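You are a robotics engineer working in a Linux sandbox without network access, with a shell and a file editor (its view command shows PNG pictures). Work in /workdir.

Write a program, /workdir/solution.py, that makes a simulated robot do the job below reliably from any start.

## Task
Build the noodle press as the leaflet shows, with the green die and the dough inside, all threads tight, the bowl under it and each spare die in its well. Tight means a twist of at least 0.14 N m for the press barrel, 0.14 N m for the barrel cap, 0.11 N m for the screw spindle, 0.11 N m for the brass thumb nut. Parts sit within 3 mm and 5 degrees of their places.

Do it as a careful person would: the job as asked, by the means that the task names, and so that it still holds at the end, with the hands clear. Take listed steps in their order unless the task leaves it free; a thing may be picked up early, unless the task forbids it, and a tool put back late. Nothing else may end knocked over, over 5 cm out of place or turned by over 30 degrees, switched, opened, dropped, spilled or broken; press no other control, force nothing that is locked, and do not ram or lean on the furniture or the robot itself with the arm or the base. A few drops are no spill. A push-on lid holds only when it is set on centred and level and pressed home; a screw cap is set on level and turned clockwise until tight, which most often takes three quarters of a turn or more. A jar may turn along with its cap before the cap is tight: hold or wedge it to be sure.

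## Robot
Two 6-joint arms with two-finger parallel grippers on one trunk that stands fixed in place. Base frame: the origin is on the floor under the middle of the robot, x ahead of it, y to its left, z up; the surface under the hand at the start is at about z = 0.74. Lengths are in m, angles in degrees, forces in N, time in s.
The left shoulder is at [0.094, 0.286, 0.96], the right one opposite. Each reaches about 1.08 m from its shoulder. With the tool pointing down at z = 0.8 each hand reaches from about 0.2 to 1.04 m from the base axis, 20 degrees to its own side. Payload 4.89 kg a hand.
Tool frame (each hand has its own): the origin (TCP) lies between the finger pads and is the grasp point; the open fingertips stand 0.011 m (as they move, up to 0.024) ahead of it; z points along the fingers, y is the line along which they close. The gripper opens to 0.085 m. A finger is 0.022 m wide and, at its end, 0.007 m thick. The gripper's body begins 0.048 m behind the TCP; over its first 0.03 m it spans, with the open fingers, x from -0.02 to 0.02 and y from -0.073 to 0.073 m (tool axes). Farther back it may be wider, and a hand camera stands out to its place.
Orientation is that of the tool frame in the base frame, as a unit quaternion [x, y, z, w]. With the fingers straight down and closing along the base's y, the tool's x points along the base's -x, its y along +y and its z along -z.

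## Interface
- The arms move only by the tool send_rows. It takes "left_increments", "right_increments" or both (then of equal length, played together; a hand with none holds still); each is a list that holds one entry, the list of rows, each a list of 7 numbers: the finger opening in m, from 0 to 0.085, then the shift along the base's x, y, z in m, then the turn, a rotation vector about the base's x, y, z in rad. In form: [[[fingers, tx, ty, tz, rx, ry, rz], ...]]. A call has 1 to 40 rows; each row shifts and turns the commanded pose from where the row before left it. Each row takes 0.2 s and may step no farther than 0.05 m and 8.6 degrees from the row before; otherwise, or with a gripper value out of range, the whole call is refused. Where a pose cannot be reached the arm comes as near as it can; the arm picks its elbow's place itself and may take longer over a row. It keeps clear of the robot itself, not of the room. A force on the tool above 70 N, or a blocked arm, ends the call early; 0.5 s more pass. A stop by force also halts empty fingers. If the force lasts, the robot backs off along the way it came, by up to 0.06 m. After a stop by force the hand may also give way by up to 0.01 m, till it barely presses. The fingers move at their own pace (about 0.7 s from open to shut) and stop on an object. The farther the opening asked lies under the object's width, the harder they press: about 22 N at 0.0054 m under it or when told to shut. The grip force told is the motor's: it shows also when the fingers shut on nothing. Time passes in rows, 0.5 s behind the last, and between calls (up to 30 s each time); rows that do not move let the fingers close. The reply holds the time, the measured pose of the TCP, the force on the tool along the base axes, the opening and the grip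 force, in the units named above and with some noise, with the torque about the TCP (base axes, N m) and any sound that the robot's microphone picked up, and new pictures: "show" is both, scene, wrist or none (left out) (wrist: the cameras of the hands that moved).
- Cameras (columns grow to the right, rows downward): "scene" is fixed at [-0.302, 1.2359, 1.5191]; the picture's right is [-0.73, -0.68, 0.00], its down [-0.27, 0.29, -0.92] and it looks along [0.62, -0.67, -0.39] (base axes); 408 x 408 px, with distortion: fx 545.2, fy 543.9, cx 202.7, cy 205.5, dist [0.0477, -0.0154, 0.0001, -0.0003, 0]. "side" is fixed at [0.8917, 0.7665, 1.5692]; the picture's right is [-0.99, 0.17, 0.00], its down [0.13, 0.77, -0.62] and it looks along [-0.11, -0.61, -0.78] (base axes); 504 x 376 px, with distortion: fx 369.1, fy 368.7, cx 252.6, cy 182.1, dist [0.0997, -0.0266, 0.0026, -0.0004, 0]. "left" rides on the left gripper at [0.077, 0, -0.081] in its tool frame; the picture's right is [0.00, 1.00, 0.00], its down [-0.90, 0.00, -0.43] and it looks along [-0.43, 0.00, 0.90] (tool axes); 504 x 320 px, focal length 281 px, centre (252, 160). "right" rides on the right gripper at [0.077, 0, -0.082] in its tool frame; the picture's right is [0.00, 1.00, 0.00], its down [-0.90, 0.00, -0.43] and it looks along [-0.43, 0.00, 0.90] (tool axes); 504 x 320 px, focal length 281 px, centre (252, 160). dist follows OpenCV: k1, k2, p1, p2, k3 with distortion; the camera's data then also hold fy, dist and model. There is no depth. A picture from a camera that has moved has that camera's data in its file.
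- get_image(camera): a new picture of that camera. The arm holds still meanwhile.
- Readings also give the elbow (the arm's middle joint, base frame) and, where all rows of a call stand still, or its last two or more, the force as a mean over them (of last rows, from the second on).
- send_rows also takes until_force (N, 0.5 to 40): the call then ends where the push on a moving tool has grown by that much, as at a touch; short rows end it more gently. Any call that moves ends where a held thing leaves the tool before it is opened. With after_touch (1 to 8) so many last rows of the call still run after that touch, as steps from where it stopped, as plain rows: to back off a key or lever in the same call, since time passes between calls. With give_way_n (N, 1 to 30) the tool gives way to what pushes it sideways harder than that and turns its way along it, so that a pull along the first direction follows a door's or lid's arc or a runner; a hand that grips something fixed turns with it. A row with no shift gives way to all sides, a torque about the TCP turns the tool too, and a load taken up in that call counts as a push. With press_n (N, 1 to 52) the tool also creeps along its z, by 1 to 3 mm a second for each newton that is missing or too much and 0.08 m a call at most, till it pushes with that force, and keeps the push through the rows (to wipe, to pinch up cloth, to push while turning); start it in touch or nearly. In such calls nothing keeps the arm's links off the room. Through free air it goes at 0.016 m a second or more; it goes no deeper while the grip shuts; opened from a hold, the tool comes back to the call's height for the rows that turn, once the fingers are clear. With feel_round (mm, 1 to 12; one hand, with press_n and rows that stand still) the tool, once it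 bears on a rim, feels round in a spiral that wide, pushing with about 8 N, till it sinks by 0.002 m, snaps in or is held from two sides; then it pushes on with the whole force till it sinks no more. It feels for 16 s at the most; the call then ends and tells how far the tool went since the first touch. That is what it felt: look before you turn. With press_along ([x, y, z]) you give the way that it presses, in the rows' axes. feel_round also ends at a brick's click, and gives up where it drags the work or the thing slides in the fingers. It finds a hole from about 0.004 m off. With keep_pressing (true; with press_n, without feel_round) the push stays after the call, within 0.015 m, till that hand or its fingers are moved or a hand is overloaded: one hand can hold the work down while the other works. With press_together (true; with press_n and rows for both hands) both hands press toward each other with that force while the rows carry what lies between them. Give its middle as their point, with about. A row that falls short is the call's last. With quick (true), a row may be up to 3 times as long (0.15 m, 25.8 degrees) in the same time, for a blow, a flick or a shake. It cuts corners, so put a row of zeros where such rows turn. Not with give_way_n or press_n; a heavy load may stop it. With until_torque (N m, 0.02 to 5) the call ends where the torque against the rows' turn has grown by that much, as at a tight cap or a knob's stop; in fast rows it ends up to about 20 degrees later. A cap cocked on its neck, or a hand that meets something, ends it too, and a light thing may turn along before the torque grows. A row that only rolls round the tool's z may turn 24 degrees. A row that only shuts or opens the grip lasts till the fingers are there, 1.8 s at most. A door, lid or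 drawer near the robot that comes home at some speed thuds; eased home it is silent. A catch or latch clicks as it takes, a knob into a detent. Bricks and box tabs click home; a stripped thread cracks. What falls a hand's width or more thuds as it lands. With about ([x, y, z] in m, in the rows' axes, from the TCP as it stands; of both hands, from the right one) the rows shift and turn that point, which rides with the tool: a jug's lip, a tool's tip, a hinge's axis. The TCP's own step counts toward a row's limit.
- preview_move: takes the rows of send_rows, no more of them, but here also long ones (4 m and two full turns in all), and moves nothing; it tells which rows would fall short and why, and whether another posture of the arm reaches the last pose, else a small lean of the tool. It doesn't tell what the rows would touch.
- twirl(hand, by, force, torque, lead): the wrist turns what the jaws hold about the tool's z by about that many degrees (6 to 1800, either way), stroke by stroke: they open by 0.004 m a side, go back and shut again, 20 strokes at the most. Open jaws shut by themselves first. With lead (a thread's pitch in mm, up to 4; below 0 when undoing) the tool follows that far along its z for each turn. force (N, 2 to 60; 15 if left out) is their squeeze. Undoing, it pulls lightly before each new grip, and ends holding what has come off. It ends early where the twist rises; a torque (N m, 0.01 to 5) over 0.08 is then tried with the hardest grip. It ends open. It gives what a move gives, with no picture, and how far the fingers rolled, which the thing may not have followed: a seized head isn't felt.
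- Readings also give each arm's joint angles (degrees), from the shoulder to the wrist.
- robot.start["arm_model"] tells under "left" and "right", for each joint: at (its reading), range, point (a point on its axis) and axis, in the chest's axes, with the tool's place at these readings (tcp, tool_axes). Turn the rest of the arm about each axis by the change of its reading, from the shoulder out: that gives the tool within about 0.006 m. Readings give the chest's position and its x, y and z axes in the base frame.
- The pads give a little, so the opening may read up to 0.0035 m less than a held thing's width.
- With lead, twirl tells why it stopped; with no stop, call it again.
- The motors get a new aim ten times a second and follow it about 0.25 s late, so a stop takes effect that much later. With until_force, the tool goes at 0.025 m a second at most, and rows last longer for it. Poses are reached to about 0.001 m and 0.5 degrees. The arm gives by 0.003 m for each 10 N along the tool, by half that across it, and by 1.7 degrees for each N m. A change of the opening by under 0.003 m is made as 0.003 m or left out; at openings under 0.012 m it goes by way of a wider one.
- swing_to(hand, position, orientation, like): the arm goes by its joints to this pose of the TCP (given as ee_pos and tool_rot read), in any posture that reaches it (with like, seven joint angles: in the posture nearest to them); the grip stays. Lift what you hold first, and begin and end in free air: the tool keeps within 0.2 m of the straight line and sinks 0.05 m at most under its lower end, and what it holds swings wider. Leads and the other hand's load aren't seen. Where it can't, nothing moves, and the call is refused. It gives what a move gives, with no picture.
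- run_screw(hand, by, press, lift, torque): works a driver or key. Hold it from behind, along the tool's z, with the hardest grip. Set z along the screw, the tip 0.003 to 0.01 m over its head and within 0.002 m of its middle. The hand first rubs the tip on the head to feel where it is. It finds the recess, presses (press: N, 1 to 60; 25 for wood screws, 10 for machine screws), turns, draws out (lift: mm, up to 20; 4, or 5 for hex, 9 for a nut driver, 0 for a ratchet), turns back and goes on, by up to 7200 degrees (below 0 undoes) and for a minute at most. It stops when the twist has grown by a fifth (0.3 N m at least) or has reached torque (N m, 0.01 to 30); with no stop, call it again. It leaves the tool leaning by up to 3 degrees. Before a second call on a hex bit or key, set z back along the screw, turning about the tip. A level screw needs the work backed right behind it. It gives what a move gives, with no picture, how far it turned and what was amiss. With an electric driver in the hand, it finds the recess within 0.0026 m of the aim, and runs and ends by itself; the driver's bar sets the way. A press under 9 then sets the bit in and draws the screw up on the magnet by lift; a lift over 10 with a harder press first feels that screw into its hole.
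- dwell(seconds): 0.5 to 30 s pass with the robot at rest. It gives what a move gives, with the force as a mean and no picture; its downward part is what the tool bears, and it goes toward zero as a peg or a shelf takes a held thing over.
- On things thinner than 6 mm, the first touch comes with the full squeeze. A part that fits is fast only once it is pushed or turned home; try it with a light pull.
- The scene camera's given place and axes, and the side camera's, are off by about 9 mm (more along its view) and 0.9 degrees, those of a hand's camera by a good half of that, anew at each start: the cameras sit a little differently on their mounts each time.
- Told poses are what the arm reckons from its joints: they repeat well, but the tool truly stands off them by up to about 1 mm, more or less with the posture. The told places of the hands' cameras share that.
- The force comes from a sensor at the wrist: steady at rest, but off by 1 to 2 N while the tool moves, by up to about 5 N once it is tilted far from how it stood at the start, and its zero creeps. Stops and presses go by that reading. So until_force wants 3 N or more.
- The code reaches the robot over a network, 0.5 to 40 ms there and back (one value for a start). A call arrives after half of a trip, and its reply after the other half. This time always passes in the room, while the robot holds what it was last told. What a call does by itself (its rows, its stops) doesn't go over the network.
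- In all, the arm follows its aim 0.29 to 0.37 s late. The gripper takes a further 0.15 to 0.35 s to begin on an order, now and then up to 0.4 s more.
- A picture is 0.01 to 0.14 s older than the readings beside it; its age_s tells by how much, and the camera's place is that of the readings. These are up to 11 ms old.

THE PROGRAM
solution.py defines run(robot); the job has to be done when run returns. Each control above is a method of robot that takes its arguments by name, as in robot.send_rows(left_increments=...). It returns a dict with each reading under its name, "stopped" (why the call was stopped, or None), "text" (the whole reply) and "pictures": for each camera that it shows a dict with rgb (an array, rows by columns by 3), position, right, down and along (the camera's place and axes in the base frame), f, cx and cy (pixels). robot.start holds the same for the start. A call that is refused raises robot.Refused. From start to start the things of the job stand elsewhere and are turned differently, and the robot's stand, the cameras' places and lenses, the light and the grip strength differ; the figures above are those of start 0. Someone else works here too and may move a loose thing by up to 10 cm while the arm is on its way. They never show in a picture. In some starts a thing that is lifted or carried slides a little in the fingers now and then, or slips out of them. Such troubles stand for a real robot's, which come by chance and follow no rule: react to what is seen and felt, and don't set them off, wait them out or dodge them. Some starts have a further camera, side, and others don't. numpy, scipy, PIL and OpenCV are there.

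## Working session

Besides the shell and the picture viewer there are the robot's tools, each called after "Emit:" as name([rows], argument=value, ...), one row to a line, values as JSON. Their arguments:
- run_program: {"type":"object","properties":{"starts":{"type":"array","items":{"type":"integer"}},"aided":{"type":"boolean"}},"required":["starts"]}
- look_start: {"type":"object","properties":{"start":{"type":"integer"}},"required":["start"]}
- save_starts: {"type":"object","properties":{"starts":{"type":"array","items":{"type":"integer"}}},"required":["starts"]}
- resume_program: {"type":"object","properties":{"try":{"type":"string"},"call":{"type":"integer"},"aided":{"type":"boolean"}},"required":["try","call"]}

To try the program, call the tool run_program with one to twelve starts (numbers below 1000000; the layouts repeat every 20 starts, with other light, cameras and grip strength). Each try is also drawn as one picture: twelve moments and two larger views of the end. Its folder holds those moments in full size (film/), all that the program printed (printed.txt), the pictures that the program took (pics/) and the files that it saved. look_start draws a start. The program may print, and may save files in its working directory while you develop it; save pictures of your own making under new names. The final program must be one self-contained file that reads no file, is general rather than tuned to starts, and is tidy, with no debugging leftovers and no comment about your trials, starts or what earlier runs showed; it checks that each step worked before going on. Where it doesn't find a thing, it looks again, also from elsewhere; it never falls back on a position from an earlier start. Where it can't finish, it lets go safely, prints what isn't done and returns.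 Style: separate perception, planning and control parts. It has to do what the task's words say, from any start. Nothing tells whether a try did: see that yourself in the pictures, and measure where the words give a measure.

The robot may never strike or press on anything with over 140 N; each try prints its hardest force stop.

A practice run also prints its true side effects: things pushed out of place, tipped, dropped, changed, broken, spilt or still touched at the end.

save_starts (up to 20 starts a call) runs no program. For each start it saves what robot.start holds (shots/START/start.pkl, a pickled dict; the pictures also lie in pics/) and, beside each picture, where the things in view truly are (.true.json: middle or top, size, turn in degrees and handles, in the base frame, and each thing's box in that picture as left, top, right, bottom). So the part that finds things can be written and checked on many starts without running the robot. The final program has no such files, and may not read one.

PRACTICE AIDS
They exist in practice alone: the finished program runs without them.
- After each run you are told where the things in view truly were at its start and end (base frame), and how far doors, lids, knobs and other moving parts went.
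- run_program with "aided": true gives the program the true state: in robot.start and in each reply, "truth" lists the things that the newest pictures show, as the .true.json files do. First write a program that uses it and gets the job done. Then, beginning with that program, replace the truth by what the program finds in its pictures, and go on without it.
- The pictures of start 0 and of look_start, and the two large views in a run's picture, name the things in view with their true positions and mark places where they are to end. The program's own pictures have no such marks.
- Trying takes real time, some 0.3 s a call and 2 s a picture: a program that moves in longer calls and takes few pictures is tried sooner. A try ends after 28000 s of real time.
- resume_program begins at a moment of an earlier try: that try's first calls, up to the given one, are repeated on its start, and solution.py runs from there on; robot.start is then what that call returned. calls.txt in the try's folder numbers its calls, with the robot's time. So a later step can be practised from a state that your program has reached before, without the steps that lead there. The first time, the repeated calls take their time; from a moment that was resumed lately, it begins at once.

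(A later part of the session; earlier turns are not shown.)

```bash
cd /workdir; ls; wc -l src/*.py; cat src/75_lookout.py
```

```text
build.py
dev
pics
runs
shots
solution.py
src
start0
tools
view
    14 src/00_header.py
   107 src/10_geometry.py
   171 src/20_shapes.py
   141 src/25_catalogue.py
   152 src/30_view.py
   226 src/35_fit.py
   223 src/40_search.py
    58 src/50_kinematics.py
   173 src/55_room.py
   241 src/60_plan.py
    63 src/65_leaflet.py
   213 src/70_arm.py
   220 src/75_lookout.py
   184 src/80_fitter.py
   140 src/85_fitting.py
    64 src/90_job.py
  2390 total
# ----------------------------------------------------------------------------
# Control: moving the cameras and keeping the scene up to date
# ----------------------------------------------------------------------------
class Lookout:
    FOUND = 0.40            # the score from which a search has found a thing
    CONFIRMED = 0.50        # the support from which a thing is where it was expected
    SEEN_HOME = 0.42        # the same for a part in its place, which the press half hides
    SURVEY = [(0.42, 0.12, None), (0.42, 0.44, None), (0.68, 0.44, None), (0.68, 0.13, None),
              (0.90, 0.12, 160), (0.90, 0.42, 160)]
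    SURVEY_VARIATIONS = [(0.0, 0.41), (0.05, 0.41), (-0.03, 0.35), (0.09, 0.35), (0.02, 0.30)]     # offset, height
    ROUND_THE_STAND = [(135, -20, -0.05, 0.05), (135, 0, 0, 0), (45, 0, 0, 0), (0, 20, -0.08, 0.02),
                       (-45, 0, 0, 0), (-90, 0, -0.07, 0.06), (-135, 0, 0, 0)]

    def __init__(self, arms, scene):
        self.arms, self.scene = arms, scene
        self.variations = itertools.cycle(self.SURVEY_VARIATIONS)

    def views_from(self, arm, choices):
        """One picture from each list of tool poses, taken at the first pose that the arm can get to."""
        self.arms.use(arm.space)
        views = []
        for tools in choices:
            tool = next(filter(arm.can_stand_at, tools), None)
            if tool is not None:
                arm.travel(tool)
                views.append(self.picture(arm))
        return views

    def picture(self, arm):
        if arm.load:
            self.scene.put(arm.load.thing, arm.pose @ arm.load.in_hand)
        return arm.picture()

    def survey(self):
        """Pictures of the whole table from above, each arm taking its own half, from other places each time."""
        (offset, height), views = next(self.variations), []
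        for arm in self.arms.in_turn():
            choices, space = [], arm.space
            for x, y, back in self.SURVEY:
                eye = np.array([x - offset, (y - offset) * space.sign, self.scene.table + height])
                axes = (tool_axes(space.kinematics.outward(eye - [0.1, 0, 0]) + back * space.sign, -22) if back
                        else tool_axes(0, -15))
                choices.append([pose(eye + rise * UP - axes @ CAMERA_AT, axes)
                                for rise in np.arange(0, 0.48 - height, 0.03)])
            views += self.views_from(arm, choices)
        return views

    def begin(self):
        """Finds the stand and the leaflet, calibrates both cameras on the stand, then finds the loose things."""
        scene, views = self.scene, []
        for arm in self.arms.both:
            arm.set_jaws(FULLY_OPEN)
        self.arms.use(self.arms.both[0].space)
        for _ in range(3):
            views += self.survey()
            for arm in self.arms.both:
                arm.camera.learn_wood([view for view in views if view.camera is arm.camera])
            scene.top = table_top(views, scene.table)
            if self.spot(views, STAND):
                break
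        else:
            raise Mishap('the stand is nowhere to be seen')
        self.spot(views, LEAFLET)
        for arm in self.arms.in_turn():
            self.calibrate(arm)
        if LEAFLET in scene.places:
            scene.put(LEAFLET, locate(views, LEAFLET, scene.places[LEAFLET], scene, Leeway(0.012, 2.0)).place)
        for thing in LOOSE_THINGS:
            if not self.spot(views, thing, ('lying' if thing in LIE_AT_FIRST else 'upright',)):
                scene.lost[thing] = []

    def calibrate(self, arm):
        kinematics = arm.space.kinematics
        for _ in range(4):
            over = self.scene.on_stand((-20, 0), 160)[:3, 3]
            spoke = (over - kinematics.base) * [1, 1, 0]
            over -= unit(spoke) * max(0.0, np.linalg.norm(spoke) - 0.85)
            views = self.views_from(arm, [[pose(over + out * unit(spoke) + rise * UP,
                                                tool_axes(kinematics.outward(over) + yaw * arm.space.sign, lean))]
                                          for yaw, lean, out, rise in self.ROUND_THE_STAND])
            place, supports = calibrate(arm.camera, views, self.scene)
            if len(supports) >= 4 and min(supports) > 0.55:
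                self.scene.put(STAND, place)
                arm.camera.calibrated = True
                return
            arm.camera.mount = np.eye(4)
            self.scene.lose(STAND)
            self.find(STAND)
        raise Mishap(f'the {arm.side} camera could not be calibrated')

    def spot(self, views, thing, postures=None):
        """Searches the pictures for a thing on the table. Returns whether it was found."""
        if thing is LEAFLET:
            return self.enter(views, thing, find_leaflet(views, self.scene))
        return self.enter(views, thing, max(search(views, thing, self.scene, postures or thing.postures)))

    def enter(self, views, thing, find):
        """Enters a find in the scene, if it is good enough. Returns whether it was."""
        if find.score < self.FOUND:
            return False
        on_table = raised(find.place, self.scene.table - find.place[2, 3])
        self.scene.put(thing, on_table if thing is STAND else find.place)
        if thing is SPINDLE and not is_tilted(find.place):
            self.scene.put(HOLDER, locate(views, HOLDER, on_table, self.scene, Leeway(1 * MM, 45)).place)
        return True

    def singles_out(self, views, thing, least, tried):
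        """Looks closely at the untried places that the pictures suggest for a part, until it is found at one."""
        scene = self.scene
        if not thing.width or self.arms.out.load:
            return self.spot(views, thing)
        finds = [find for ground in (None, STAND) for find in search(views, thing, scene, thing.postures, ground)]
        for find in sorted(finds, reverse=True):
            if find.score > least and len(tried) < 8 and all(level_distance(find.place, old) > 0.015 for old in tried):
                tried.append(find.place)
                middle, scene.places[thing] = thing.middle(find.place), find.place
                close = self.views_of(middle, 0.14 + 2.2 * thing.shape.radius, 30, (0, 120, -120))
                far, _ = best_views(views, [view.free for view in views], thing, scene.places.pop(thing), 1)
                if self.enter(far + close, thing, examine(far + close, thing, scene, middle)):
                    return True
        return False

    def face(self, point, distance, slant, yaw):
        """Brings a camera to look at a point. Returns its arm, or None where neither can."""
        for arm in self.arms.in_turn():
            tool = next(filter(arm.can_stand_at, arm.space.vantages(point, distance, slant, yaw)), None)
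            if tool is not None:
                self.arms.use(arm.space).travel(tool)
                return arm
        return None

    def views_of(self, point, distance, slant, yaws):
        point = np.array([*point[:2], self.scene.table])
        return [self.picture(arm) for yaw in yaws if (arm := self.face(point, distance, slant, yaw))]

    def find(self, thing):
        """Looks for a lost thing: on the press if it was there, where else it has been, and then everywhere."""
        scene, points, views, tried = self.scene, self.scene.lost[thing], [], []
        step = next((step for step in STEPS if step.thing not in scene.mounted), STEPS[-1])
        due = step.thing is thing
        was_there = due and any(level_distance(pose(point), step.place(scene)) < 0.02 for point in points)
        if was_there and self.finds_on_press(step):
            return True
        for yaw, point in itertools.product((0, 120), points):
            views += self.views_of(point, 0.36, 0, [yaw])
            if views and self.singles_out(views, thing, 0.25, tried):
                return True
        for _ in range(2):
            views += self.survey()
            for other in [other for other in scene.lost if other is not thing]:
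                self.spot(views, other)
            if self.singles_out(views, thing, 0.1, tried):
                return True
        return (due and self.finds_on_press(step)) or self.spot(views, thing)

    def finds_on_press(self, step):
        """Looks whether a lost part is in its place or just short of it."""
        points = self.scene.lost[step.thing]
        self.scene.put(step.thing, step.place(self.scene))
        if self.sees_home(step) or step.thing not in self.scene.lost:
            return True
        self.scene.lost[step.thing] = points
        return False

    def find_lost(self, *needed):
        """Finds all that has gone astray. A thing that is not needed is given up after one search."""
        for thing in set(needed) - set(self.scene.places):
            self.scene.lost.setdefault(thing, [])
        while self.scene.lost:
            thing = STAND if STAND in self.scene.lost else next(iter(self.scene.lost))
            if not self.find(thing):
                if thing is STAND or thing in needed:
                    self.scene.lose(STAND)      # it may have moved, with the thing on it
                    raise Mishap(f'the {thing.name} is nowhere to be seen')
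                del self.scene.lost[thing]

    def look(self, arm, target=None, doubtful=None):
        """Takes a picture, measures the target in it, and notes which of the things in view have gone."""
        scene, view = self.scene, self.picture(arm)
        for thing, place in list(scene.places.items()):
            if thing in (*scene.mounted, *scene.lost, doubtful, arm.load and arm.load.thing):
                continue
            if thing is target or self.in_plain_view(view, thing, place):
                sighting = locate([view], thing, place, scene, resting_leeway(thing, place, 6 * MM))
                if sighting.support < (self.CONFIRMED if thing is target else 0.8 * self.CONFIRMED):
                    scene.lose(thing)
                elif thing is target:
                    scene.put(thing, sighting.place)
        return view

    def in_plain_view(self, view, thing, place):
        ray = thing.middle(place) - view.eye
        return (np.linalg.norm(ray) < 0.4 and angle_between(ray, -UP) < 55
                and Outline(view, thing, place, self.scene).seen > (0.45 if thing is STAND else 0.7))

    def sees_home(self, step):
        """Measures from up to three sides whether a part is in its place. If not, notes where it is instead."""
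        scene, thing = self.scene, step.thing
        best = Sighting(None, 0.0, 0.0)
        for yaw in (None, 0, 120, -120):
            arm = self.arms.out if yaw is None else self.face(thing.middle(step.place(scene)), 0.19, 20, yaw)
            view = arm and self.look(arm, STAND, thing)
            if STAND in scene.lost:
                self.find_lost()
            elif view:
                home = step.place(scene)
                sighting = locate([view], thing, home, scene, step.leeway)
                if colour_fill(view, thing, sighting.place, scene) < 0.15:      # an empty well has a die's edges
                    continue
                if sighting.support > self.SEEN_HOME and sighting.seen > 0.2 and step.accepts(home, sighting.place):
                    scene.put(thing, pose(home[:3, 3], sighting.place[:3, :3]))
                    return True
                best = max(best, sighting, key=lambda s: s.support * min(s.seen, 0.4))
        if best.support > self.CONFIRMED:
            scene.put(thing, best.place)
        else:
            scene.lose(thing)
        return False
```

```bash
cd /workdir; cat src/40_search.py src/30_view.py
```

```text
# ----------------------------------------------------------------------------
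# Perception: searching the table for a thing
# ----------------------------------------------------------------------------
MAP_CELL = 3 * MM
MAP_CORNER = np.array([0.2, -0.75])
MAP_SIZE = (350, 500)


def resting_pose(thing, posture, yaw=0.0):
    """How a thing rests on a level surface at z = 0, its middle over the origin. The spindle stands in its holder."""
    foot = HOLDER_FLOOR if thing is SPINDLE else 0.0
    tilt, height = {'upright': (0, foot), 'flipped': (180, thing.height), 'lying': thing.lying}[posture]
    place = pose(height * UP, turn('z', yaw) @ turn('y', tilt))
    return shifted(place, -apply(place, thing.mark.middle) * [1, 1, 0])


def unexplained(view, thing, scene, ground=None):
    """The pixels that show neither the fingers nor a known thing other than this one and its ground."""
    mask, ground = np.zeros_like(view.free), ground or (HOLDER if thing is SPINDLE else None)
    for shape, place in scene.others(thing):
        if not (ground and shape is ground.shape):
            mask |= view.silhouette(shape.hulls, place)
    return view.free & (1 - grown(mask, 1))


def colour_map(views, masks, colours, height):
    """How much every cell of a level plane shows the colours, as a mean over the views."""
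    total, weight = np.zeros((2, *MAP_SIZE[::-1]), np.float32)
    cells = np.array([[MAP_CELL, 0, MAP_CORNER[0]], [0, MAP_CELL, MAP_CORNER[1]], [0, 0, height], [0, 0, 1]])
    for view, mask in zip(views, masks):
        lens = np.array([[view.focal, 0, view.centre[0]], [0, view.focal, view.centre[1]], [0, 0, 1]])
        to_pixels = lens @ (inverse(view.pose) @ cells)[:3]
        trust = mask * view.steepness ** 6 * (view.steepness > 0.5)
        ahead = (np.arange(MAP_SIZE[0]) * to_pixels[2, 0] + np.arange(MAP_SIZE[1])[:, None] * to_pixels[2, 1]
                 + to_pixels[2, 2]) > 0
        for layer, source in ((total, trust * view.share(colours)), (weight, trust)):
            layer += ahead * cv2.warpPerspective(source, to_pixels, MAP_SIZE,
                                                 flags=cv2.INTER_LINEAR | cv2.WARP_INVERSE_MAP)
    return total / (weight + 0.002)


def table_top(views, height):
    """The cells of the map that lie on the table: the hull of the largest wooden area."""
    wood = (colour_map(views, [view.free for view in views], ('wood',), height) > 0.6).astype(np.uint8)
    _, labels, areas, _ = cv2.connectedComponentsWithStats(cv2.erode(wood, np.ones((5, 5), np.uint8)))
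    top = np.zeros_like(wood)
    paint(top, np.argwhere(labels == 1 + areas[1:, cv2.CC_STAT_AREA].argmax())[:, ::-1])
    return top


def footprint_kernel(points):
    """Weights that reward a colour on the points' footprint and count against it just outside."""
    reach = int(np.abs(points[:, :2]).max() / MAP_CELL) + 6
    inside = np.zeros((2 * reach + 1,) * 2, np.uint8)
    columns, rows = np.round(points[:, :2] / MAP_CELL).astype(int).T + reach
    inside[rows, columns] = 1
    inside = cv2.morphologyEx(inside, cv2.MORPH_CLOSE, np.ones((3, 3), np.uint8))
    ring = grown(inside, 4) - grown(inside, 1)
    return (inside / inside.sum() - 0.7 * ring / ring.sum()).astype(np.float32)


def candidates(views, masks, thing, posture, level, region):
    """The places at which the colours in the views suggest the thing, the likeliest first."""
    mark = thing.mark
    period = 360 if posture == 'lying' else thing.period
    spacing = 6 if mark.radius > 0.1 else 12
    rests = [raised(resting_pose(thing, posture, yaw), level) for yaw in np.arange(0, max(period, 1), spacing)]
    height = np.percentile(apply(rests[0], mark.filling)[:, 2], 70)
    colour = colour_map(views, masks, thing.colours, height)
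    fits = np.array([cv2.filter2D(colour, -1, footprint_kernel(apply(rest, mark.filling)),
                                  borderType=cv2.BORDER_REPLICATE) for rest in rests])
    best = fits.max(axis=0) * region
    while best.max() > 0.18:
        row, column = np.unravel_index(best.argmax(), best.shape)
        cv2.circle(best, (int(column), int(row)), int(0.5 * thing.shape.radius / MAP_CELL) + 2, 0, -1)
        yield shifted(rests[fits[:, row, column].argmax()], [*(MAP_CORNER + MAP_CELL * np.array([column, row])), 0])


def colour_agreement(views, masks, thing, place, scene):
    """How well the thing's colours fill its outline at this place, less how far they spill over it."""
    inner, outer = [np.zeros(0)], [np.zeros(1)]
    for view, mask in zip(views, masks):
        for rider, relative in scene.group(thing)[1:]:
            mask = mask & (1 - view.silhouette(rider.hulls, place @ relative))
        share = view.share(thing.colours)
        cells = view.cells(view.project(apply(place, thing.mark.filling)))
        inner.append(share[cells][mask[cells] > 0])
        silhouette = view.silhouette(thing.shape.hulls, place)
        outer.append(share[(grown(silhouette, 6) > grown(silhouette, 2)) & (mask > 0)])
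    inner, outer = np.concatenate(inner), np.concatenate(outer)
    return float(inner.mean() - 1.5 * outer.mean()) if len(inner) else 0.0


def colour_fill(view, thing, place, scene):
    """The share of the thing's colours in the pixels that would show it at this place, past all other things."""
    points = apply(place, thing.shape.filling[::11])
    points = points[view.shows(points)]
    for screen, at in scene.others(thing):
        points = points[~screen.hides(apply(inverse(at), points), apply(inverse(at), view.eye))]
    return float(view.share(thing.colours)[view.cells(view.project(points))].sum() / max(len(points), 1))


def best_views(views, masks, thing, place, count):
    """The views that show the most of a thing from nearest by."""
    points = apply(place, thing.mark.filling[::7])
    worth = [mask[view.cells(view.project(points))].mean() ** 2 / np.linalg.norm(thing.middle(place) - view.eye) ** 2
             for view, mask in zip(views, masks)]
    chosen = [i for i in np.argsort(worth)[::-1][:count] if worth[i] > 0.2 * max(worth)]
    return [views[i] for i in chosen], [masks[i] for i in chosen]


def level_of(ground, scene):
    """The height of the table or, given the stand, of its board, and the cells of the map that it covers."""
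    if ground is None:
        return scene.table, cv2.erode(scene.top, np.ones((11, 11), np.uint8), borderValue=0)
    corners, region = apply(scene.places[ground], ground.shape.hulls[0]), np.zeros_like(scene.top)
    paint(region, (corners[:, :2] - MAP_CORNER) / MAP_CELL)
    return corners[:, 2].max(), region


@dataclass(order=True)
class Find:
    """A place at which a thing may be, and how much its colours and edges speak for it."""
    score: float = 0.0
    place: np.ndarray = field(default=None, compare=False)


def judge(views, masks, thing, guess, scene):
    """Fits a thing that rests on a level near a guess."""
    calibrated = all(view.camera.calibrated for view in views)
    views, masks = best_views(views, masks, thing, guess, 3 if calibrated else 1)
    if not views:
        return Find(0.0, guess)
    turning = 45 if thing.period == 90 else 12 if thing.period or is_tilted(guess) else 0
    leeway = Leeway(max(0.009, 0.16 * thing.shape.radius), turning, lift=0.0005 if calibrated else 0.012)
    sighting = locate(views, thing, guess, scene, leeway)
    colour = colour_agreement(views, masks, thing, sighting.place, scene)
    return Find(sighting.support * max(colour, 0) * min(1.0, sighting.seen / 0.5), sighting.place)


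def search(views, thing, scene, postures, ground=None):
    """All that the pictures suggest of a thing that rests on the table or on the stand's board."""
    masks = [unexplained(view, thing, scene, ground) for view in views]
    finds = [Find()]
    for posture in postures:
        for rank, place in zip(range(12), candidates(views, masks, thing, posture, *level_of(ground, scene))):
            if rank >= 4 and max(finds).score > 0.45:
                break
            for yaw in (0, 180) if posture == 'lying' or thing.period == 360 else (0,):
                guess = turned_about(place, apply(place, thing.mark.middle), turn('z', yaw))
                finds.append(judge(views, masks, thing, guess, scene))
    return finds


def attitudes(thing):
    """Rotations that cover the ways in which a thing can lean, closer together for a large one."""
    spacing = min(18.0, np.degrees(9 * MM / thing.shape.radius))
    for tilt in np.linspace(0, thing.steepest, round(thing.steepest / spacing) + 1):
        for yaw in np.linspace(0, 360, int(360 * np.sin(np.radians(tilt)) / spacing) + 1, endpoint=False):
            for spin in np.arange(0, max(thing.period, 1), 15):
                yield turn('z', yaw) @ turn('y', tilt) @ turn('z', spin - yaw)


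def leaning_guesses(views, thing, scene, near):
    """For every attitude, the place near a point at which the outline gathers the most votes."""
    across = steps(7 * MM + thing.shape.radius / 4, 3 * MM)
    shifts = lattice(across, across, np.arange(-21, 31, 3) * MM)
    for rotation in attitudes(thing):
        guess = pose(near - rotation @ thing.shape.middle, rotation)
        if outlines := outlines_of(views, thing, guess, scene):
            votes = sum(outline.votes(guess, shifts) for outline in outlines)
            length = sum(outline.weights.sum() for outline in outlines)
            yield Find(votes.max() / length ** 0.75, shifted(guess, shifts[votes.argmax()]))


def refine(views, masks, thing, guess, scene, leeway):
    """Fits a thing to close views. These tell more by their edges than by their colours."""
    for _ in range(3):
        sighting = locate(views, thing, guess, scene, leeway)
        guess = sighting.place
    colour = colour_agreement(views, masks, thing, guess, scene)
    return Find(sighting.support * np.sqrt(max(colour, 0)) * min(1.0, sighting.seen / 0.5), guess)


def examine(views, thing, scene, near):
    """Fits a thing near a point in any attitude. It is taken to rest on a level if that fits nearly as well."""
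    masks = [unexplained(view, thing, scene, scene.ground_at(near)) for view in views]
    guesses = sorted(leaning_guesses(views, thing, scene, near), reverse=True)[:8]
    if not guesses:
        return Find()
    free = Leeway(2 * MM, 5, lift=2 * MM, tilt=8)
    leaning = max(refine(views, masks, thing, guess.place, scene, free) for guess in guesses)
    middle, yaw = thing.middle(leaning.place), bearing(leaning.place[:3, 0 if thing.period else 2])
    level = level_of(scene.ground_at(middle), scene)[0]
    rests = [shifted(resting_pose(thing, posture, yaw + turned), [*middle[:2], level])
             for posture in thing.postures for turned in ((0, 180) if posture == 'lying' else (0,))]
    resting = max(refine(views, masks, thing, rest, scene, resting_leeway(thing, rest, 4 * MM)) for rest in rests)
    return resting if resting.score > 0.75 * leaning.score else leaning


def find_leaflet(views, scene):
    """The leaflet faces the robot: it is a wide block that is not wood, with wood before it and at its sides."""
    masks = [unexplained(view, LEAFLET, scene) for view in views]
    wood = colour_map(views, masks, ('wood',), scene.table)
    other = colour_map(views, masks, [colour for colour in HUES if colour != 'wood'], scene.table) * scene.top
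    across, cell = steps(0.2, 0.01), MAP_CELL
    areas = [(other, lattice(across, np.arange(0.005, 0.09, 0.01))),
             (wood, lattice(across, np.arange(-0.035, 0, 0.01))),
             (wood, lattice([-0.24, -0.22, 0.22, 0.24], [-0.005, 0.005, 0.015]))]
    guess, best = None, 0.0
    for yaw in -90 + steps(45, 3):
        fit = 0
        for colour, points in areas:
            kernel = np.zeros((171, 171), np.float32)
            columns, rows = np.round(points @ turn('z', yaw)[:2, :2].T / cell).astype(int).T + 85
            kernel[rows, columns] = 1 / len(points)
            fit = fit + cv2.filter2D(colour, -1, kernel, borderType=cv2.BORDER_CONSTANT) / len(areas)
        if fit.max() > best:
            row, column = np.unravel_index(fit.argmax(), fit.shape)
            guess, best = pose([*(MAP_CORNER + cell * np.array([column, row])), scene.table], turn('z', yaw)), fit.max()
    return Find(float(best) - 0.4, locate(views, LEAFLET, guess, scene, Leeway(0.03, 4.0)).place)


# ----------------------------------------------------------------------------
# Perception: pictures of the hands' cameras
# ----------------------------------------------------------------------------
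# Hues are (log red/green, log green/blue), counted from the hue of the table top.
HUES = {'wood': [(0.0, 0.0), (0.03, 0.08), (-0.03, -0.08), (0.07, 0.02)],
        'pale': [(-0.17, -0.32), (-0.11, -0.22), (-0.22, -0.45)],
        'brass': [(0.02, 0.28), (0.08, 0.5), (0.17, 0.7), (-0.08, 0.3)],
        'orange': [(0.35, 0.2), (0.45, 0.45), (0.6, 0.7)],
        'brown': [(0.2, -0.1), (0.25, 0.1), (0.14, -0.2)],
        'red': [(0.5, -0.25), (0.75, -0.25), (1.0, -0.2)],
        'green': [(-0.75, 0.1), (-0.5, 0.05)],
        'mint': [(-0.55, -0.15), (-0.42, -0.2)],
        'blue': [(-0.75, -0.92), (-0.5, -0.8)]}


def paint(mask, polygon):
    hull = cv2.convexHull(np.round(np.clip(polygon, -3000, 3000) * 4).astype(np.int32))
    cv2.fillConvexPoly(mask, hull, 1, shift=2)


def grown(mask, pixels):
    return cv2.dilate(mask, cv2.getStructuringElement(cv2.MORPH_ELLIPSE, (2 * pixels + 1,) * 2))


class Camera:
    """A hand's camera: how it really sits on its mount, and the hue in which it shows the table."""

    def __init__(self):
        self.mount = np.eye(4)
        self.calibrated = False
        self.wood = np.zeros(2)

    def learn_wood(self, views):
        hues = np.vstack([view.hues[::4, ::4][view.image[::4, ::4, 1] > 60] for view in views])
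        self.wood = np.median(hues[(hues[:, 0] > 0.04) & (hues[:, 0] < 0.4) & (hues[:, 1] > 0.18)], axis=0)


class View:
    """One picture, with the place of the camera that took it."""
    DIRECTIONS = 8

    def __init__(self, picture, camera, tool, opening):
        axes = np.column_stack([picture['right'], picture['down'], picture['along']])
        self.told = pose(picture['position'], Rotation.from_matrix(axes).as_matrix())
        self.focal, self.centre = picture['f'], np.array([picture['cx'], picture['cy']]) - 0.5
        self.image = cv2.GaussianBlur(picture['rgb'].astype(np.float32), (0, 0), 0.6)
        self.size = np.array(self.image.shape[1::-1])
        self.camera, self.tool, self.opening = camera, tool, opening
        self.finger_masks = {}

    @property
    def pose(self):
        return self.told @ self.camera.mount

    @property
    def eye(self):
        return self.pose[:3, 3]

    def pixels(self, local):
        return local[..., :2] / np.maximum(local[..., 2:], 0.01) * self.focal + self.centre

    def project(self, points):
        return self.pixels(apply(inverse(self.pose), points))

    def normals(self, points, tangents):
        along = unit(self.project(points + 0.1 * MM * tangents) - self.project(points))
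        return along[:, ::-1] * [-1, 1]

    def silhouette(self, hulls, place):
        mask = np.zeros(self.image.shape[:2], np.uint8)
        for hull in hulls:
            local = apply(inverse(self.pose) @ place, hull)
            if (local[:, 2] > 0.01).sum() > 2:
                paint(mask, self.pixels(local))
        return mask

    @property
    def free(self):
        """The pixels that neither the fingers nor the picture's border spoil."""
        margin = 3 if self.camera.calibrated else 16
        if margin not in self.finger_masks:
            mask = 1 - grown(self.silhouette(finger_hulls(self.opening), self.tool), margin)
            mask[:2], mask[-2:], mask[:, :2], mask[:, -2:] = 0, 0, 0, 0
            self.finger_masks[margin] = mask
        return self.finger_masks[margin]

    def cells(self, pixels):
        column, row = np.moveaxis(np.clip(np.round(pixels), 0, self.size - 1).astype(int), -1, 0)
        return row, column

    def shows(self, points):
        return self.free[self.cells(self.project(points))] > 0

    @cached_property
    def steepness(self):
        """For every pixel, the cosine of the angle between its ray and straight down."""
        rays = (lattice(*map(np.arange, self.size[::-1]))[:, ::-1] - self.centre) / self.focal
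        downward = unit(np.c_[rays, np.ones(len(rays))]) @ self.told[:3, :3].T @ -UP
        return downward.reshape(self.size[::-1]).astype(np.float32)

    @cached_property
    def hues(self):
        logs = np.log(self.image + 6)
        return logs[..., :2] - logs[..., 1:]

    @cached_property
    def shares(self):
        """For each colour, how well every pixel fits it, from 0 to 255."""
        hues = self.hues - self.camera.wood.astype(np.float32)
        misfits = np.array([np.min([np.hypot(hues[..., 0] - u, 0.8 * (hues[..., 1] - v)) for u, v in samples], axis=0)
                            for samples in HUES.values()])
        odds = np.exp((misfits.min(axis=0) - misfits) / 0.025)
        shares = dict(zip(HUES, (255 * odds / odds.sum(axis=0)).astype(np.uint8)))
        brightness = self.image.sum(axis=2)
        darkness = 1 - brightness / (cv2.medianBlur((brightness / 3).astype(np.uint8), 31) * 3.0 + 1)
        shares['dark'] = (255 * np.clip((darkness - 0.35) / 0.2, 0, 1)).astype(np.uint8)
        return shares

    def share(self, colours):
        return sum(self.shares[colour] for colour in colours).astype(np.float32) / 255

    @cached_property
    def edge_maps(self):
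        """For each direction of an edge's normal, how clearly such an edge passes by every pixel."""
        dx, dy = (cv2.Sobel(self.image, cv2.CV_32F, *order, ksize=3) / 8 for order in ((1, 0), (0, 1)))
        angles = np.arange(self.DIRECTIONS) * np.pi / self.DIRECTIONS
        slopes = np.array([np.linalg.norm(dx * np.float32(np.cos(a)) + dy * np.float32(np.sin(a)), axis=2)
                           for a in angles])
        across = np.maximum(slopes - 1.2 * np.roll(slopes, self.DIRECTIONS // 2, axis=0), 0)
        return np.array([cv2.GaussianBlur(255 * layer / (layer + 8), (0, 0), 0.8) * self.free
                         for layer in across]).astype(np.uint8)


class Imprint:
    """The edges of a held thing as the hand's camera showed them when the fingers had shut on it."""
    REACH = 40

    def __init__(self, view, thing, place):
        self.rows, self.columns = np.nonzero(grown(view.silhouette(thing.shape.hulls, place), 2) & view.free)
        self.pattern = self.sample(view, 0)
        self.least_likeness = 0.28 if thing.soft else 0.1     # metal mirrors other things as it is turned

    def sample(self, view, shift):
        edges = view.edge_maps[:, np.clip(self.rows + shift, 0, view.size[1] - 1), self.columns].ravel()
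        return unit(edges - edges.mean())

    def slide(self, view):
        """By how many pixels the thing has slid since then, or None where the picture no longer shows it."""
        likeness = [self.pattern @ self.sample(view, shift) for shift in range(-self.REACH, self.REACH + 1)]
        return abs(int(np.argmax(likeness)) - self.REACH) if max(likeness) > self.least_likeness else None
```

```bash
cd /workdir; cat src/70_arm.py src/80_fitter.py
```

```text
# ----------------------------------------------------------------------------
# Control: one arm and its hand
# ----------------------------------------------------------------------------
class Mishap(Exception):
    """A move or a check went wrong. The job looks again and tries anew."""


class Collision(Mishap):
    """An arm met something where the way should have been clear."""


class Cornered(Mishap):
    """An arm found no clear way."""


class Arm:
    """Sends rows to one arm and keeps its commanded pose, which every row builds on."""
    ROWS_PER_CALL = 40
    ROW_DECIMALS = 4        # the robot rounds a row's numbers to this

    def __init__(self, robot, space):
        self.robot, self.space, self.side = robot, space, space.side
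        self.camera = Camera()
        self.load, self.grip = None, None
        self.read(robot.start)
        self.aim, self.jaws = self.pose.copy(), min(self.opening, FULLY_OPEN)
        self.free_wrench = self.wrench

    def read(self, reply):
        self.pose = pose(reply[self.side + '_ee_pos'], Rotation.from_quat(reply[self.side + '_tool_rot']).as_matrix())
        self.wrench = np.r_[reply[self.side + '_ft_force'], reply[self.side + '_torque']]
        self.opening, self.squeeze = reply[self.side + '_opening'], reply[self.side + '_finger_force']
        return reply.get('stopped')

    @property
    def felt(self):
        """The force and the torque on the tool, counted from when it last stood in free air."""
        return self.wrench - self.free_wrench

    def call(self, control, **arguments):
        try:
            return getattr(self.robot, control)(**arguments)
        except self.robot.Refused as refusal:
            raise Mishap(f'the robot refused: {refusal}') from refusal

    def picture(self):
        picture = self.call('get_image', camera=self.side)['pictures'][self.side]
        return View(picture, self.camera, self.pose, self.opening)

    def rows_to(self, poses):
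        """The rows that lead through the poses, each with the commanded pose that it ends in."""
        aim = self.aim
        for target in poses:
            shift, rotation = target[:3, 3] - aim[:3, 3], rotation_between(aim, target)
            count = int(max(np.linalg.norm(shift) / 0.049, np.linalg.norm(rotation) / np.radians(8.5))) + 1
            step = np.round(np.r_[shift, rotation] / count, self.ROW_DECIMALS)
            for _ in range(count):
                aim = pose(aim[:3, 3] + step[:3], twist(step)[:3, :3] @ aim[:3, :3])
                yield [float(self.jaws), *step.tolist()], aim

    def send(self, poses, **options):
        """Runs through the poses. Returns why the robot stopped early, or None."""
        plan = list(self.rows_to(poses))
        for first in range(0, len(plan), self.ROWS_PER_CALL):
            rows, aims = zip(*plan[first:first + self.ROWS_PER_CALL])
            stopped = self.read(self.call('send_rows', **{self.side + '_increments': [list(rows)]}, **options))
            self.aim = self.pose.copy() if stopped or 'press_n' in options else aims[-1]
            if stopped:
                return stopped
        return None

    def carry(self, poses, **options):
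        """Like send, but minds the load. A soft one may lose touch for a moment and still be held."""
        for _ in range(4):
            stopped = self.send(poses, **options)
            alarm = bool(stopped) and 'left the tool' in stopped
            if self.load and (alarm or not self.load.thing.soft) and not self.holds():
                raise Mishap(f'the {self.load.thing.name} left the fingers')
            if not alarm:
                return stopped
            poses = poses[int(np.argmin([np.linalg.norm((tool - self.pose) * [1, 1, 1, 5]) for tool in poses])):]
        raise Mishap(f'the {self.side} hand keeps losing touch')

    def is_shut_on(self, width):
        return abs(self.opening - width) < 2.4 * MM and self.squeeze > 3

    def holds(self):
        """Whether the fingers are on the load. Of a soft one only a picture tells that."""
        if self.load.thing.soft:
            return self.load.imprint.slide(self.picture()) is not None
        return self.is_shut_on(self.grip.width)

    def follow(self, poses, within=2 * MM):
        """Runs through free air and comes to rest at the last pose. What is missing then is made up for."""
        goal = poses[-1]
        for _ in range(3):
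            stopped = self.carry([*poses, goal])
            self.aim, self.free_wrench, poses = self.pose.copy(), self.wrench, [goal]
            if stopped or np.linalg.norm(self.wrench[:3]) > 12:
                raise Collision(f'the {self.side} arm met something')
            if separation(self.pose, goal) < within:
                return
        if separation(self.pose, goal) > 4 * MM:
            raise Mishap(f'the {self.side} arm fell short')

    def glide(self, goal, stride=0.015, within=2 * MM):
        self.follow(self.space.line(self.aim, goal, stride), within)

    def route_to(self, goal):
        opening = self.grip.width if self.load else max(self.opening, self.jaws)
        return self.space.route(self.aim, goal, opening, self.load)

    def can_stand_at(self, tool):
        """Whether the hand has ample room at this pose, and a way to get there."""
        return self.space.room([tool], self.opening, load=self.load) > 0.022 and self.route_to(tool) is not None

    def travel(self, goal):
        """Goes to the goal by a way that is clear of all known things. A load goes the last bit by feel."""
        route = self.route_to(goal)
        if route is None:
            raise Cornered(f'the {self.side} arm has no clear way')
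        if self.load and len(route) > 2:
            self.follow(route[:-2], within=0.01)
            if self.probe(route[-2:], 8.0):
                raise Collision(f'the {self.load.thing.name} met something on its way')
            route = []
        self.follow(route or [goal])

    def probe(self, poses, force):
        """Runs slowly through the poses until the tool touches something. Returns whether it did."""
        return self.carry(poses, until_force=force) is not None

    def feel_toward(self, goal, force=3.0, stride=1.5 * MM):
        return self.probe(self.space.line(self.aim, goal, stride), force)

    def lifts(self, height, force=7.0):
        """Pulls gently upward. Returns whether the tool came up; if it is held back, it lets up again."""
        start = self.pose
        held_back = self.feel_toward(raised(self.aim, height), force, height / 4)
        if not held_back and self.pose[2, 3] - start[2, 3] > height / 3:
            return True
        self.carry([start])
        return False

    def feel_round(self, force, millimetres):
        """Presses down and circles on a rim until the load sinks in."""
        self.carry([self.aim] * 3, press_n=force, feel_round=millimetres, press_along=[0, 0, -1])

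    def press(self, force, degrees=0.0):
        """Presses down while turning, and gives way to the side as the last reading asks."""
        sideways = np.clip(self.felt[:3] * [0.12, 0.12, 0], -0.6, 0.6) * MM
        goal = shifted(turned_about(self.aim, self.aim[:3, 3], turn('z', degrees)), sideways)
        self.carry([goal] * 4, press_n=force)

    def set_jaws(self, opening):
        self.jaws = min(opening, FULLY_OPEN)
        if self.send([self.aim] * 5):
            self.send([self.aim] * 5)

    def shut_on(self, thing, width):
        """Grips firmly or, a soft thing, only as hard as it takes to feel it. Returns whether it is there."""
        if not thing.soft:
            self.set_jaws(0.0)
            return self.is_shut_on(width)
        ajar = width + 2.1 * MM
        for depth in (1.2, 1.2, 1.7, 2.3, 3.0, 3.7):
            self.set_jaws(ajar)
            self.set_jaws(width - depth * MM)
            if np.mean([self.fresh_squeeze() for _ in range(5)]) > 0.4:
                return True
            ajar = self.jaws + 3.3 * MM
        return False

    def fresh_squeeze(self):
        self.send([self.aim])
        return self.squeeze

    def release(self, opening):
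        self.load, self.grip = None, None
        self.set_jaws(opening)

    def twirl(self, degrees, pitch, torque):
        """Screws down what is between the fingers. Returns how far they rolled and why they stopped."""
        reply = self.call('twirl', hand=self.side, by=int(degrees), force=20, lead=float(pitch), torque=torque)
        stopped = self.read(reply)
        self.aim, self.jaws = self.pose.copy(), min(self.opening, FULLY_OPEN)
        return abs(reply['fingers rolled']), stopped or ''


class Arms:
    """Both arms. One of them is out over the table at a time; the other waits at its side."""

    def __init__(self, robot, scene):
        chest = np.array(robot.start['chest position'])
        self.both = [Arm(robot, Workspace(side, Kinematics(robot.start['arm_model'][side], chest), scene))
                     for side in ('left', 'right')]
        self.scene, self.out = scene, self.both[1]

    def park(self, arm):
        arm.travel(pose([0.35, 0.55 * arm.space.sign, self.scene.table + 0.3], tool_axes(0)))

    def use(self, space):
        """Hands over to the arm of that workspace."""
        if self.out.space is not space:
            self.park(self.out)
        self.out = next(arm for arm in self.both if arm.space is space)
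        return self.out

    def in_turn(self):
        """Both arms, the one that is out first."""
        return sorted(self.both, key=lambda arm: arm is not self.out)


# ----------------------------------------------------------------------------
# Control: taking parts, carrying them and putting them down
# ----------------------------------------------------------------------------
class Carrier:
    def __init__(self, arms, scene, planner, lookout):
        self.arms, self.scene, self.planner, self.lookout = arms, scene, planner, lookout

    def approach(self, thing, berths):
        """Hovers over the thing until it is seen where the plan has it. Returns the leg, or None if there is none."""
        for _ in range(5):
            self.lookout.find_lost(thing, *[HOLDER] * (thing is SPINDLE))
            leg, expected = self.planner.next_leg(thing, berths), self.scene.places[thing]
            if leg is None:
                return None
            arm = self.arms.use(leg.pick.space)
            arm.jaws = leg.pick.grip.ajar
            arm.travel(arm.space.hover(leg.pick.tool(expected), arm.jaws))
            self.lookout.look(arm, thing)
            if not self.scene.lost and level_distance(expected, self.scene.places[thing]) < 3.5 * MM:
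                return leg
        raise Mishap(f'the {thing.name} is not where it seems to be')

    def reach_for(self, thing, leg):
        """Brings the open fingers from their hover to the thing. Returns the tool's pose for the grip."""
        arm, tool = self.arms.out, leg.pick.tool(self.scene.places[thing])
        arm.glide(backed(tool, min(0.03, np.linalg.norm(arm.aim[:3, 3] - tool[:3, 3]))), within=1 * MM)
        if arm.feel_toward(tool, force=5.0, stride=4 * MM):
            raise self.miss(thing, f'the fingers met something on their way to the {thing.name}')
        return tool

    def miss(self, thing, reason):
        """Draws back from a thing that is not as it was seen, so that it is looked for anew. Returns the mishap."""
        self.draw_back()
        self.scene.lose(thing)
        return Mishap(reason)

    def grasp(self, thing, leg):
        """Grips the thing and pulls it up a little. Returns whether it came along."""
        arm, grip, place, tool = self.arms.out, leg.pick.grip, self.scene.places[thing], self.reach_for(thing, leg)
        in_hand = shifted(inverse(grip.tool), (inverse(arm.pose) @ tool)[:3, 3] * [1, 0, 1])
        if not arm.shut_on(thing, grip.width):
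            arm.set_jaws(grip.ajar)
            raise self.miss(thing, f'the fingers missed the {thing.name}')
        imprint = Imprint(self.lookout.picture(arm), thing, arm.pose @ in_hand)
        arm.load, arm.grip = Load(thing, in_hand, place, imprint), grip
        return arm.lifts(0.02)

    def take(self, thing, leg):
        if not self.grasp(thing, leg):
            self.let_go(self.arms.out.load.origin)
            raise Mishap(f'the {thing.name} is stuck')

    def check_hold(self, view, berth):
        """Compares the load with its imprint. One that has slid is fit only for being put down."""
        load = self.arms.out.load
        slide = load.imprint.slide(view)
        if slide is None and load.thing.soft:
            raise Mishap(f'the {load.thing.name} left the fingers')
        if not load.slid and (slide is None or slide >= (6 if load.thing.soft else 3)):
            load.slid = True
            if berth.support:
                raise Mishap(f'the {load.thing.name} slid in the fingers')

    def hover_over(self, berth):
        """Brings the load, by sight, to where the berth's way begins. Returns the tool's poses along that way."""
        arm = self.arms.out
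        for _ in range(6):
            self.lookout.find_lost(berth.support or STAND)
            load, way = self.arms.use(arm.space).load, berth.poses(self.scene)
            stance = self.planner.stance(arm.space, load.thing, arm.grip, way, load.in_hand, arm.aim)
            if stance is None or not self.planner.admits(berth, load.thing):
                raise Mishap(f'the {load.thing.name} cannot be brought in as it is held')
            goal = stance.tool(way[0], load.in_hand)
            if separation(goal, arm.aim) < 0.01:
                arm.glide(goal)
            else:
                arm.travel(goal)
            self.check_hold(self.lookout.look(arm, berth.support), berth)
            if not self.scene.lost:
                tools = [stance.tool(place, load.in_hand) for place in berth.poses(self.scene)]
                if separation(tools[0], goal) < 2.5 * MM:
                    arm.glide(tools[0], within=0.8 * MM)
                    return tools
        raise Mishap(f'the {arm.load.thing.name} could not be lined up')

    def let_go(self, place):
        """Opens the fingers, enters the part at this place and draws back."""
        arm = self.arms.out
        self.scene.put(arm.load.thing, place)
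        arm.release(arm.grip.ajar)
        self.draw_back()

    def draw_back(self):
        arm = self.arms.out
        arm.glide(arm.space.hover(arm.aim, arm.jaws))

    def put_down(self, berth):
        """Puts the load on the table or into the holder."""
        arm = self.arms.out
        arm.load.refusals += 1
        load, tool = arm.load, self.hover_over(berth)[-1]
        lowest = tool[2, 3] - (0.01 if load.slid else 0.0 if load.thing.soft else 3 * MM)
        arm.feel_toward(raised(tool, lowest - tool[2, 3]))
        if berth.support and arm.pose[2, 3] > tool[2, 3] + 0.015:
            arm.feel_round(5, 4)
            arm.feel_toward(raised(arm.aim, lowest - arm.aim[2, 3]))
        if arm.pose[2, 3] > tool[2, 3] + (0.015 if load.slid else 5 * MM) and (berth.support or load.refusals < 3):
            raise Mishap(f'the {load.thing.name} met something before it was down')
        self.let_go(shifted(berth.poses(self.scene)[-1], (arm.pose - tool)[:3, 3] * [1, 1, 0]))

    def make_room(self, thing, berths):
        """Takes away the part that most crowds the thing or its way in."""
        other, stops = self.planner.clearing(thing, berths) or (None, None)
        leg = stops and self.approach(other, stops)
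        if not leg:
            raise Mishap(f'there is no way to bring the {thing.name} to its place')
        self.take(other, leg)
        self.put_down(leg.berth)

    def draw_stand_near(self):
        """Slides the stand by its bridge toward the robot, if the top of the press would be out of reach."""
        berth = self.planner.nearer_stand()
        leg = berth and self.approach(STAND, [berth])
        if leg and leg.berth is berth:
            arm, tool = self.arms.out, self.reach_for(STAND, leg)
            arm.set_jaws(0.0)
            arm.feel_toward(leg.pick.tool(berth.way[-1]), force=20.0, stride=2 * MM)
            arm.set_jaws(leg.pick.grip.ajar)
            self.scene.put(STAND, shifted(self.scene.places[STAND], (arm.pose - tool)[:3, 3] * [1, 1, 0]))
            self.draw_back()
            self.lookout.look(arm, STAND)

    def fetch(self, step):
        """Carries a part, by as many legs as it needs, to over its place. Returns the tool's poses on the way in."""
        for _ in range(6):
            leg = self.approach(step.thing, step.berths)
            if leg is None:
                self.make_room(step.thing, step.berths)
                continue
            self.take(step.thing, leg)
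            if leg.berth in step.berths:
                return self.hover_over(leg.berth)
            self.put_down(leg.berth)
        raise Mishap(f'the {step.thing.name} does not get to its place')

    def free_hands(self):
        """Puts down what a hand still holds. What is stuck where it is stays there."""
        for arm in self.arms.in_turn():
            if arm.load and arm.space.room([arm.aim], arm.opening, load=arm.load) < 8 * MM and not arm.lifts(0.02):
                self.lay_down()
            if arm.load:
                self.lookout.find_lost()
                self.arms.use(arm.space)
                stop = self.planner.stop_for(arm.space, arm.load, arm.grip, arm.pose[:3, 3])
                if stop is None:
                    raise Mishap(f'there is no place to put the {arm.load.thing.name} down')
                self.put_down(stop)

    def recover(self, mishap):
        """Notes a part that has left the fingers, doubts the stand after a collision, and gets the hand clear."""
        for arm in self.arms.both:
            if arm.load and not arm.holds():
                self.scene.put(arm.load.thing, arm.pose @ arm.load.in_hand)
                self.scene.lose(arm.load.thing, arm.load.origin[:3, 3])
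                arm.release(arm.grip.ajar)
        if isinstance(mishap, Collision) and STAND in self.scene.places:
            self.scene.lose(STAND)
        arm = self.arms.out
        room = arm.space.room([arm.aim], arm.opening, load=arm.load)
        if not arm.load and (isinstance(mishap, Collision) or room < 8 * MM):
            arm.feel_toward(arm.space.hover(arm.aim, arm.jaws), force=7.0, stride=5 * MM)
        if isinstance(mishap, Cornered) and room < 0.025:
            arm.feel_toward(raised(arm.aim, 0.02), force=5.0, stride=4 * MM)

    def lay_down(self):
        """Lowers what a hand still holds until it rests on whatever is under it, and lets go."""
        for arm in self.arms.in_turn():
            if arm.load:
                self.arms.out = arm
                lowest = apply(arm.pose, arm.load.surface())[:, 2].min()
                arm.feel_toward(raised(arm.aim, self.scene.table - lowest), stride=4 * MM)
                self.let_go(arm.pose @ arm.load.in_hand)
```

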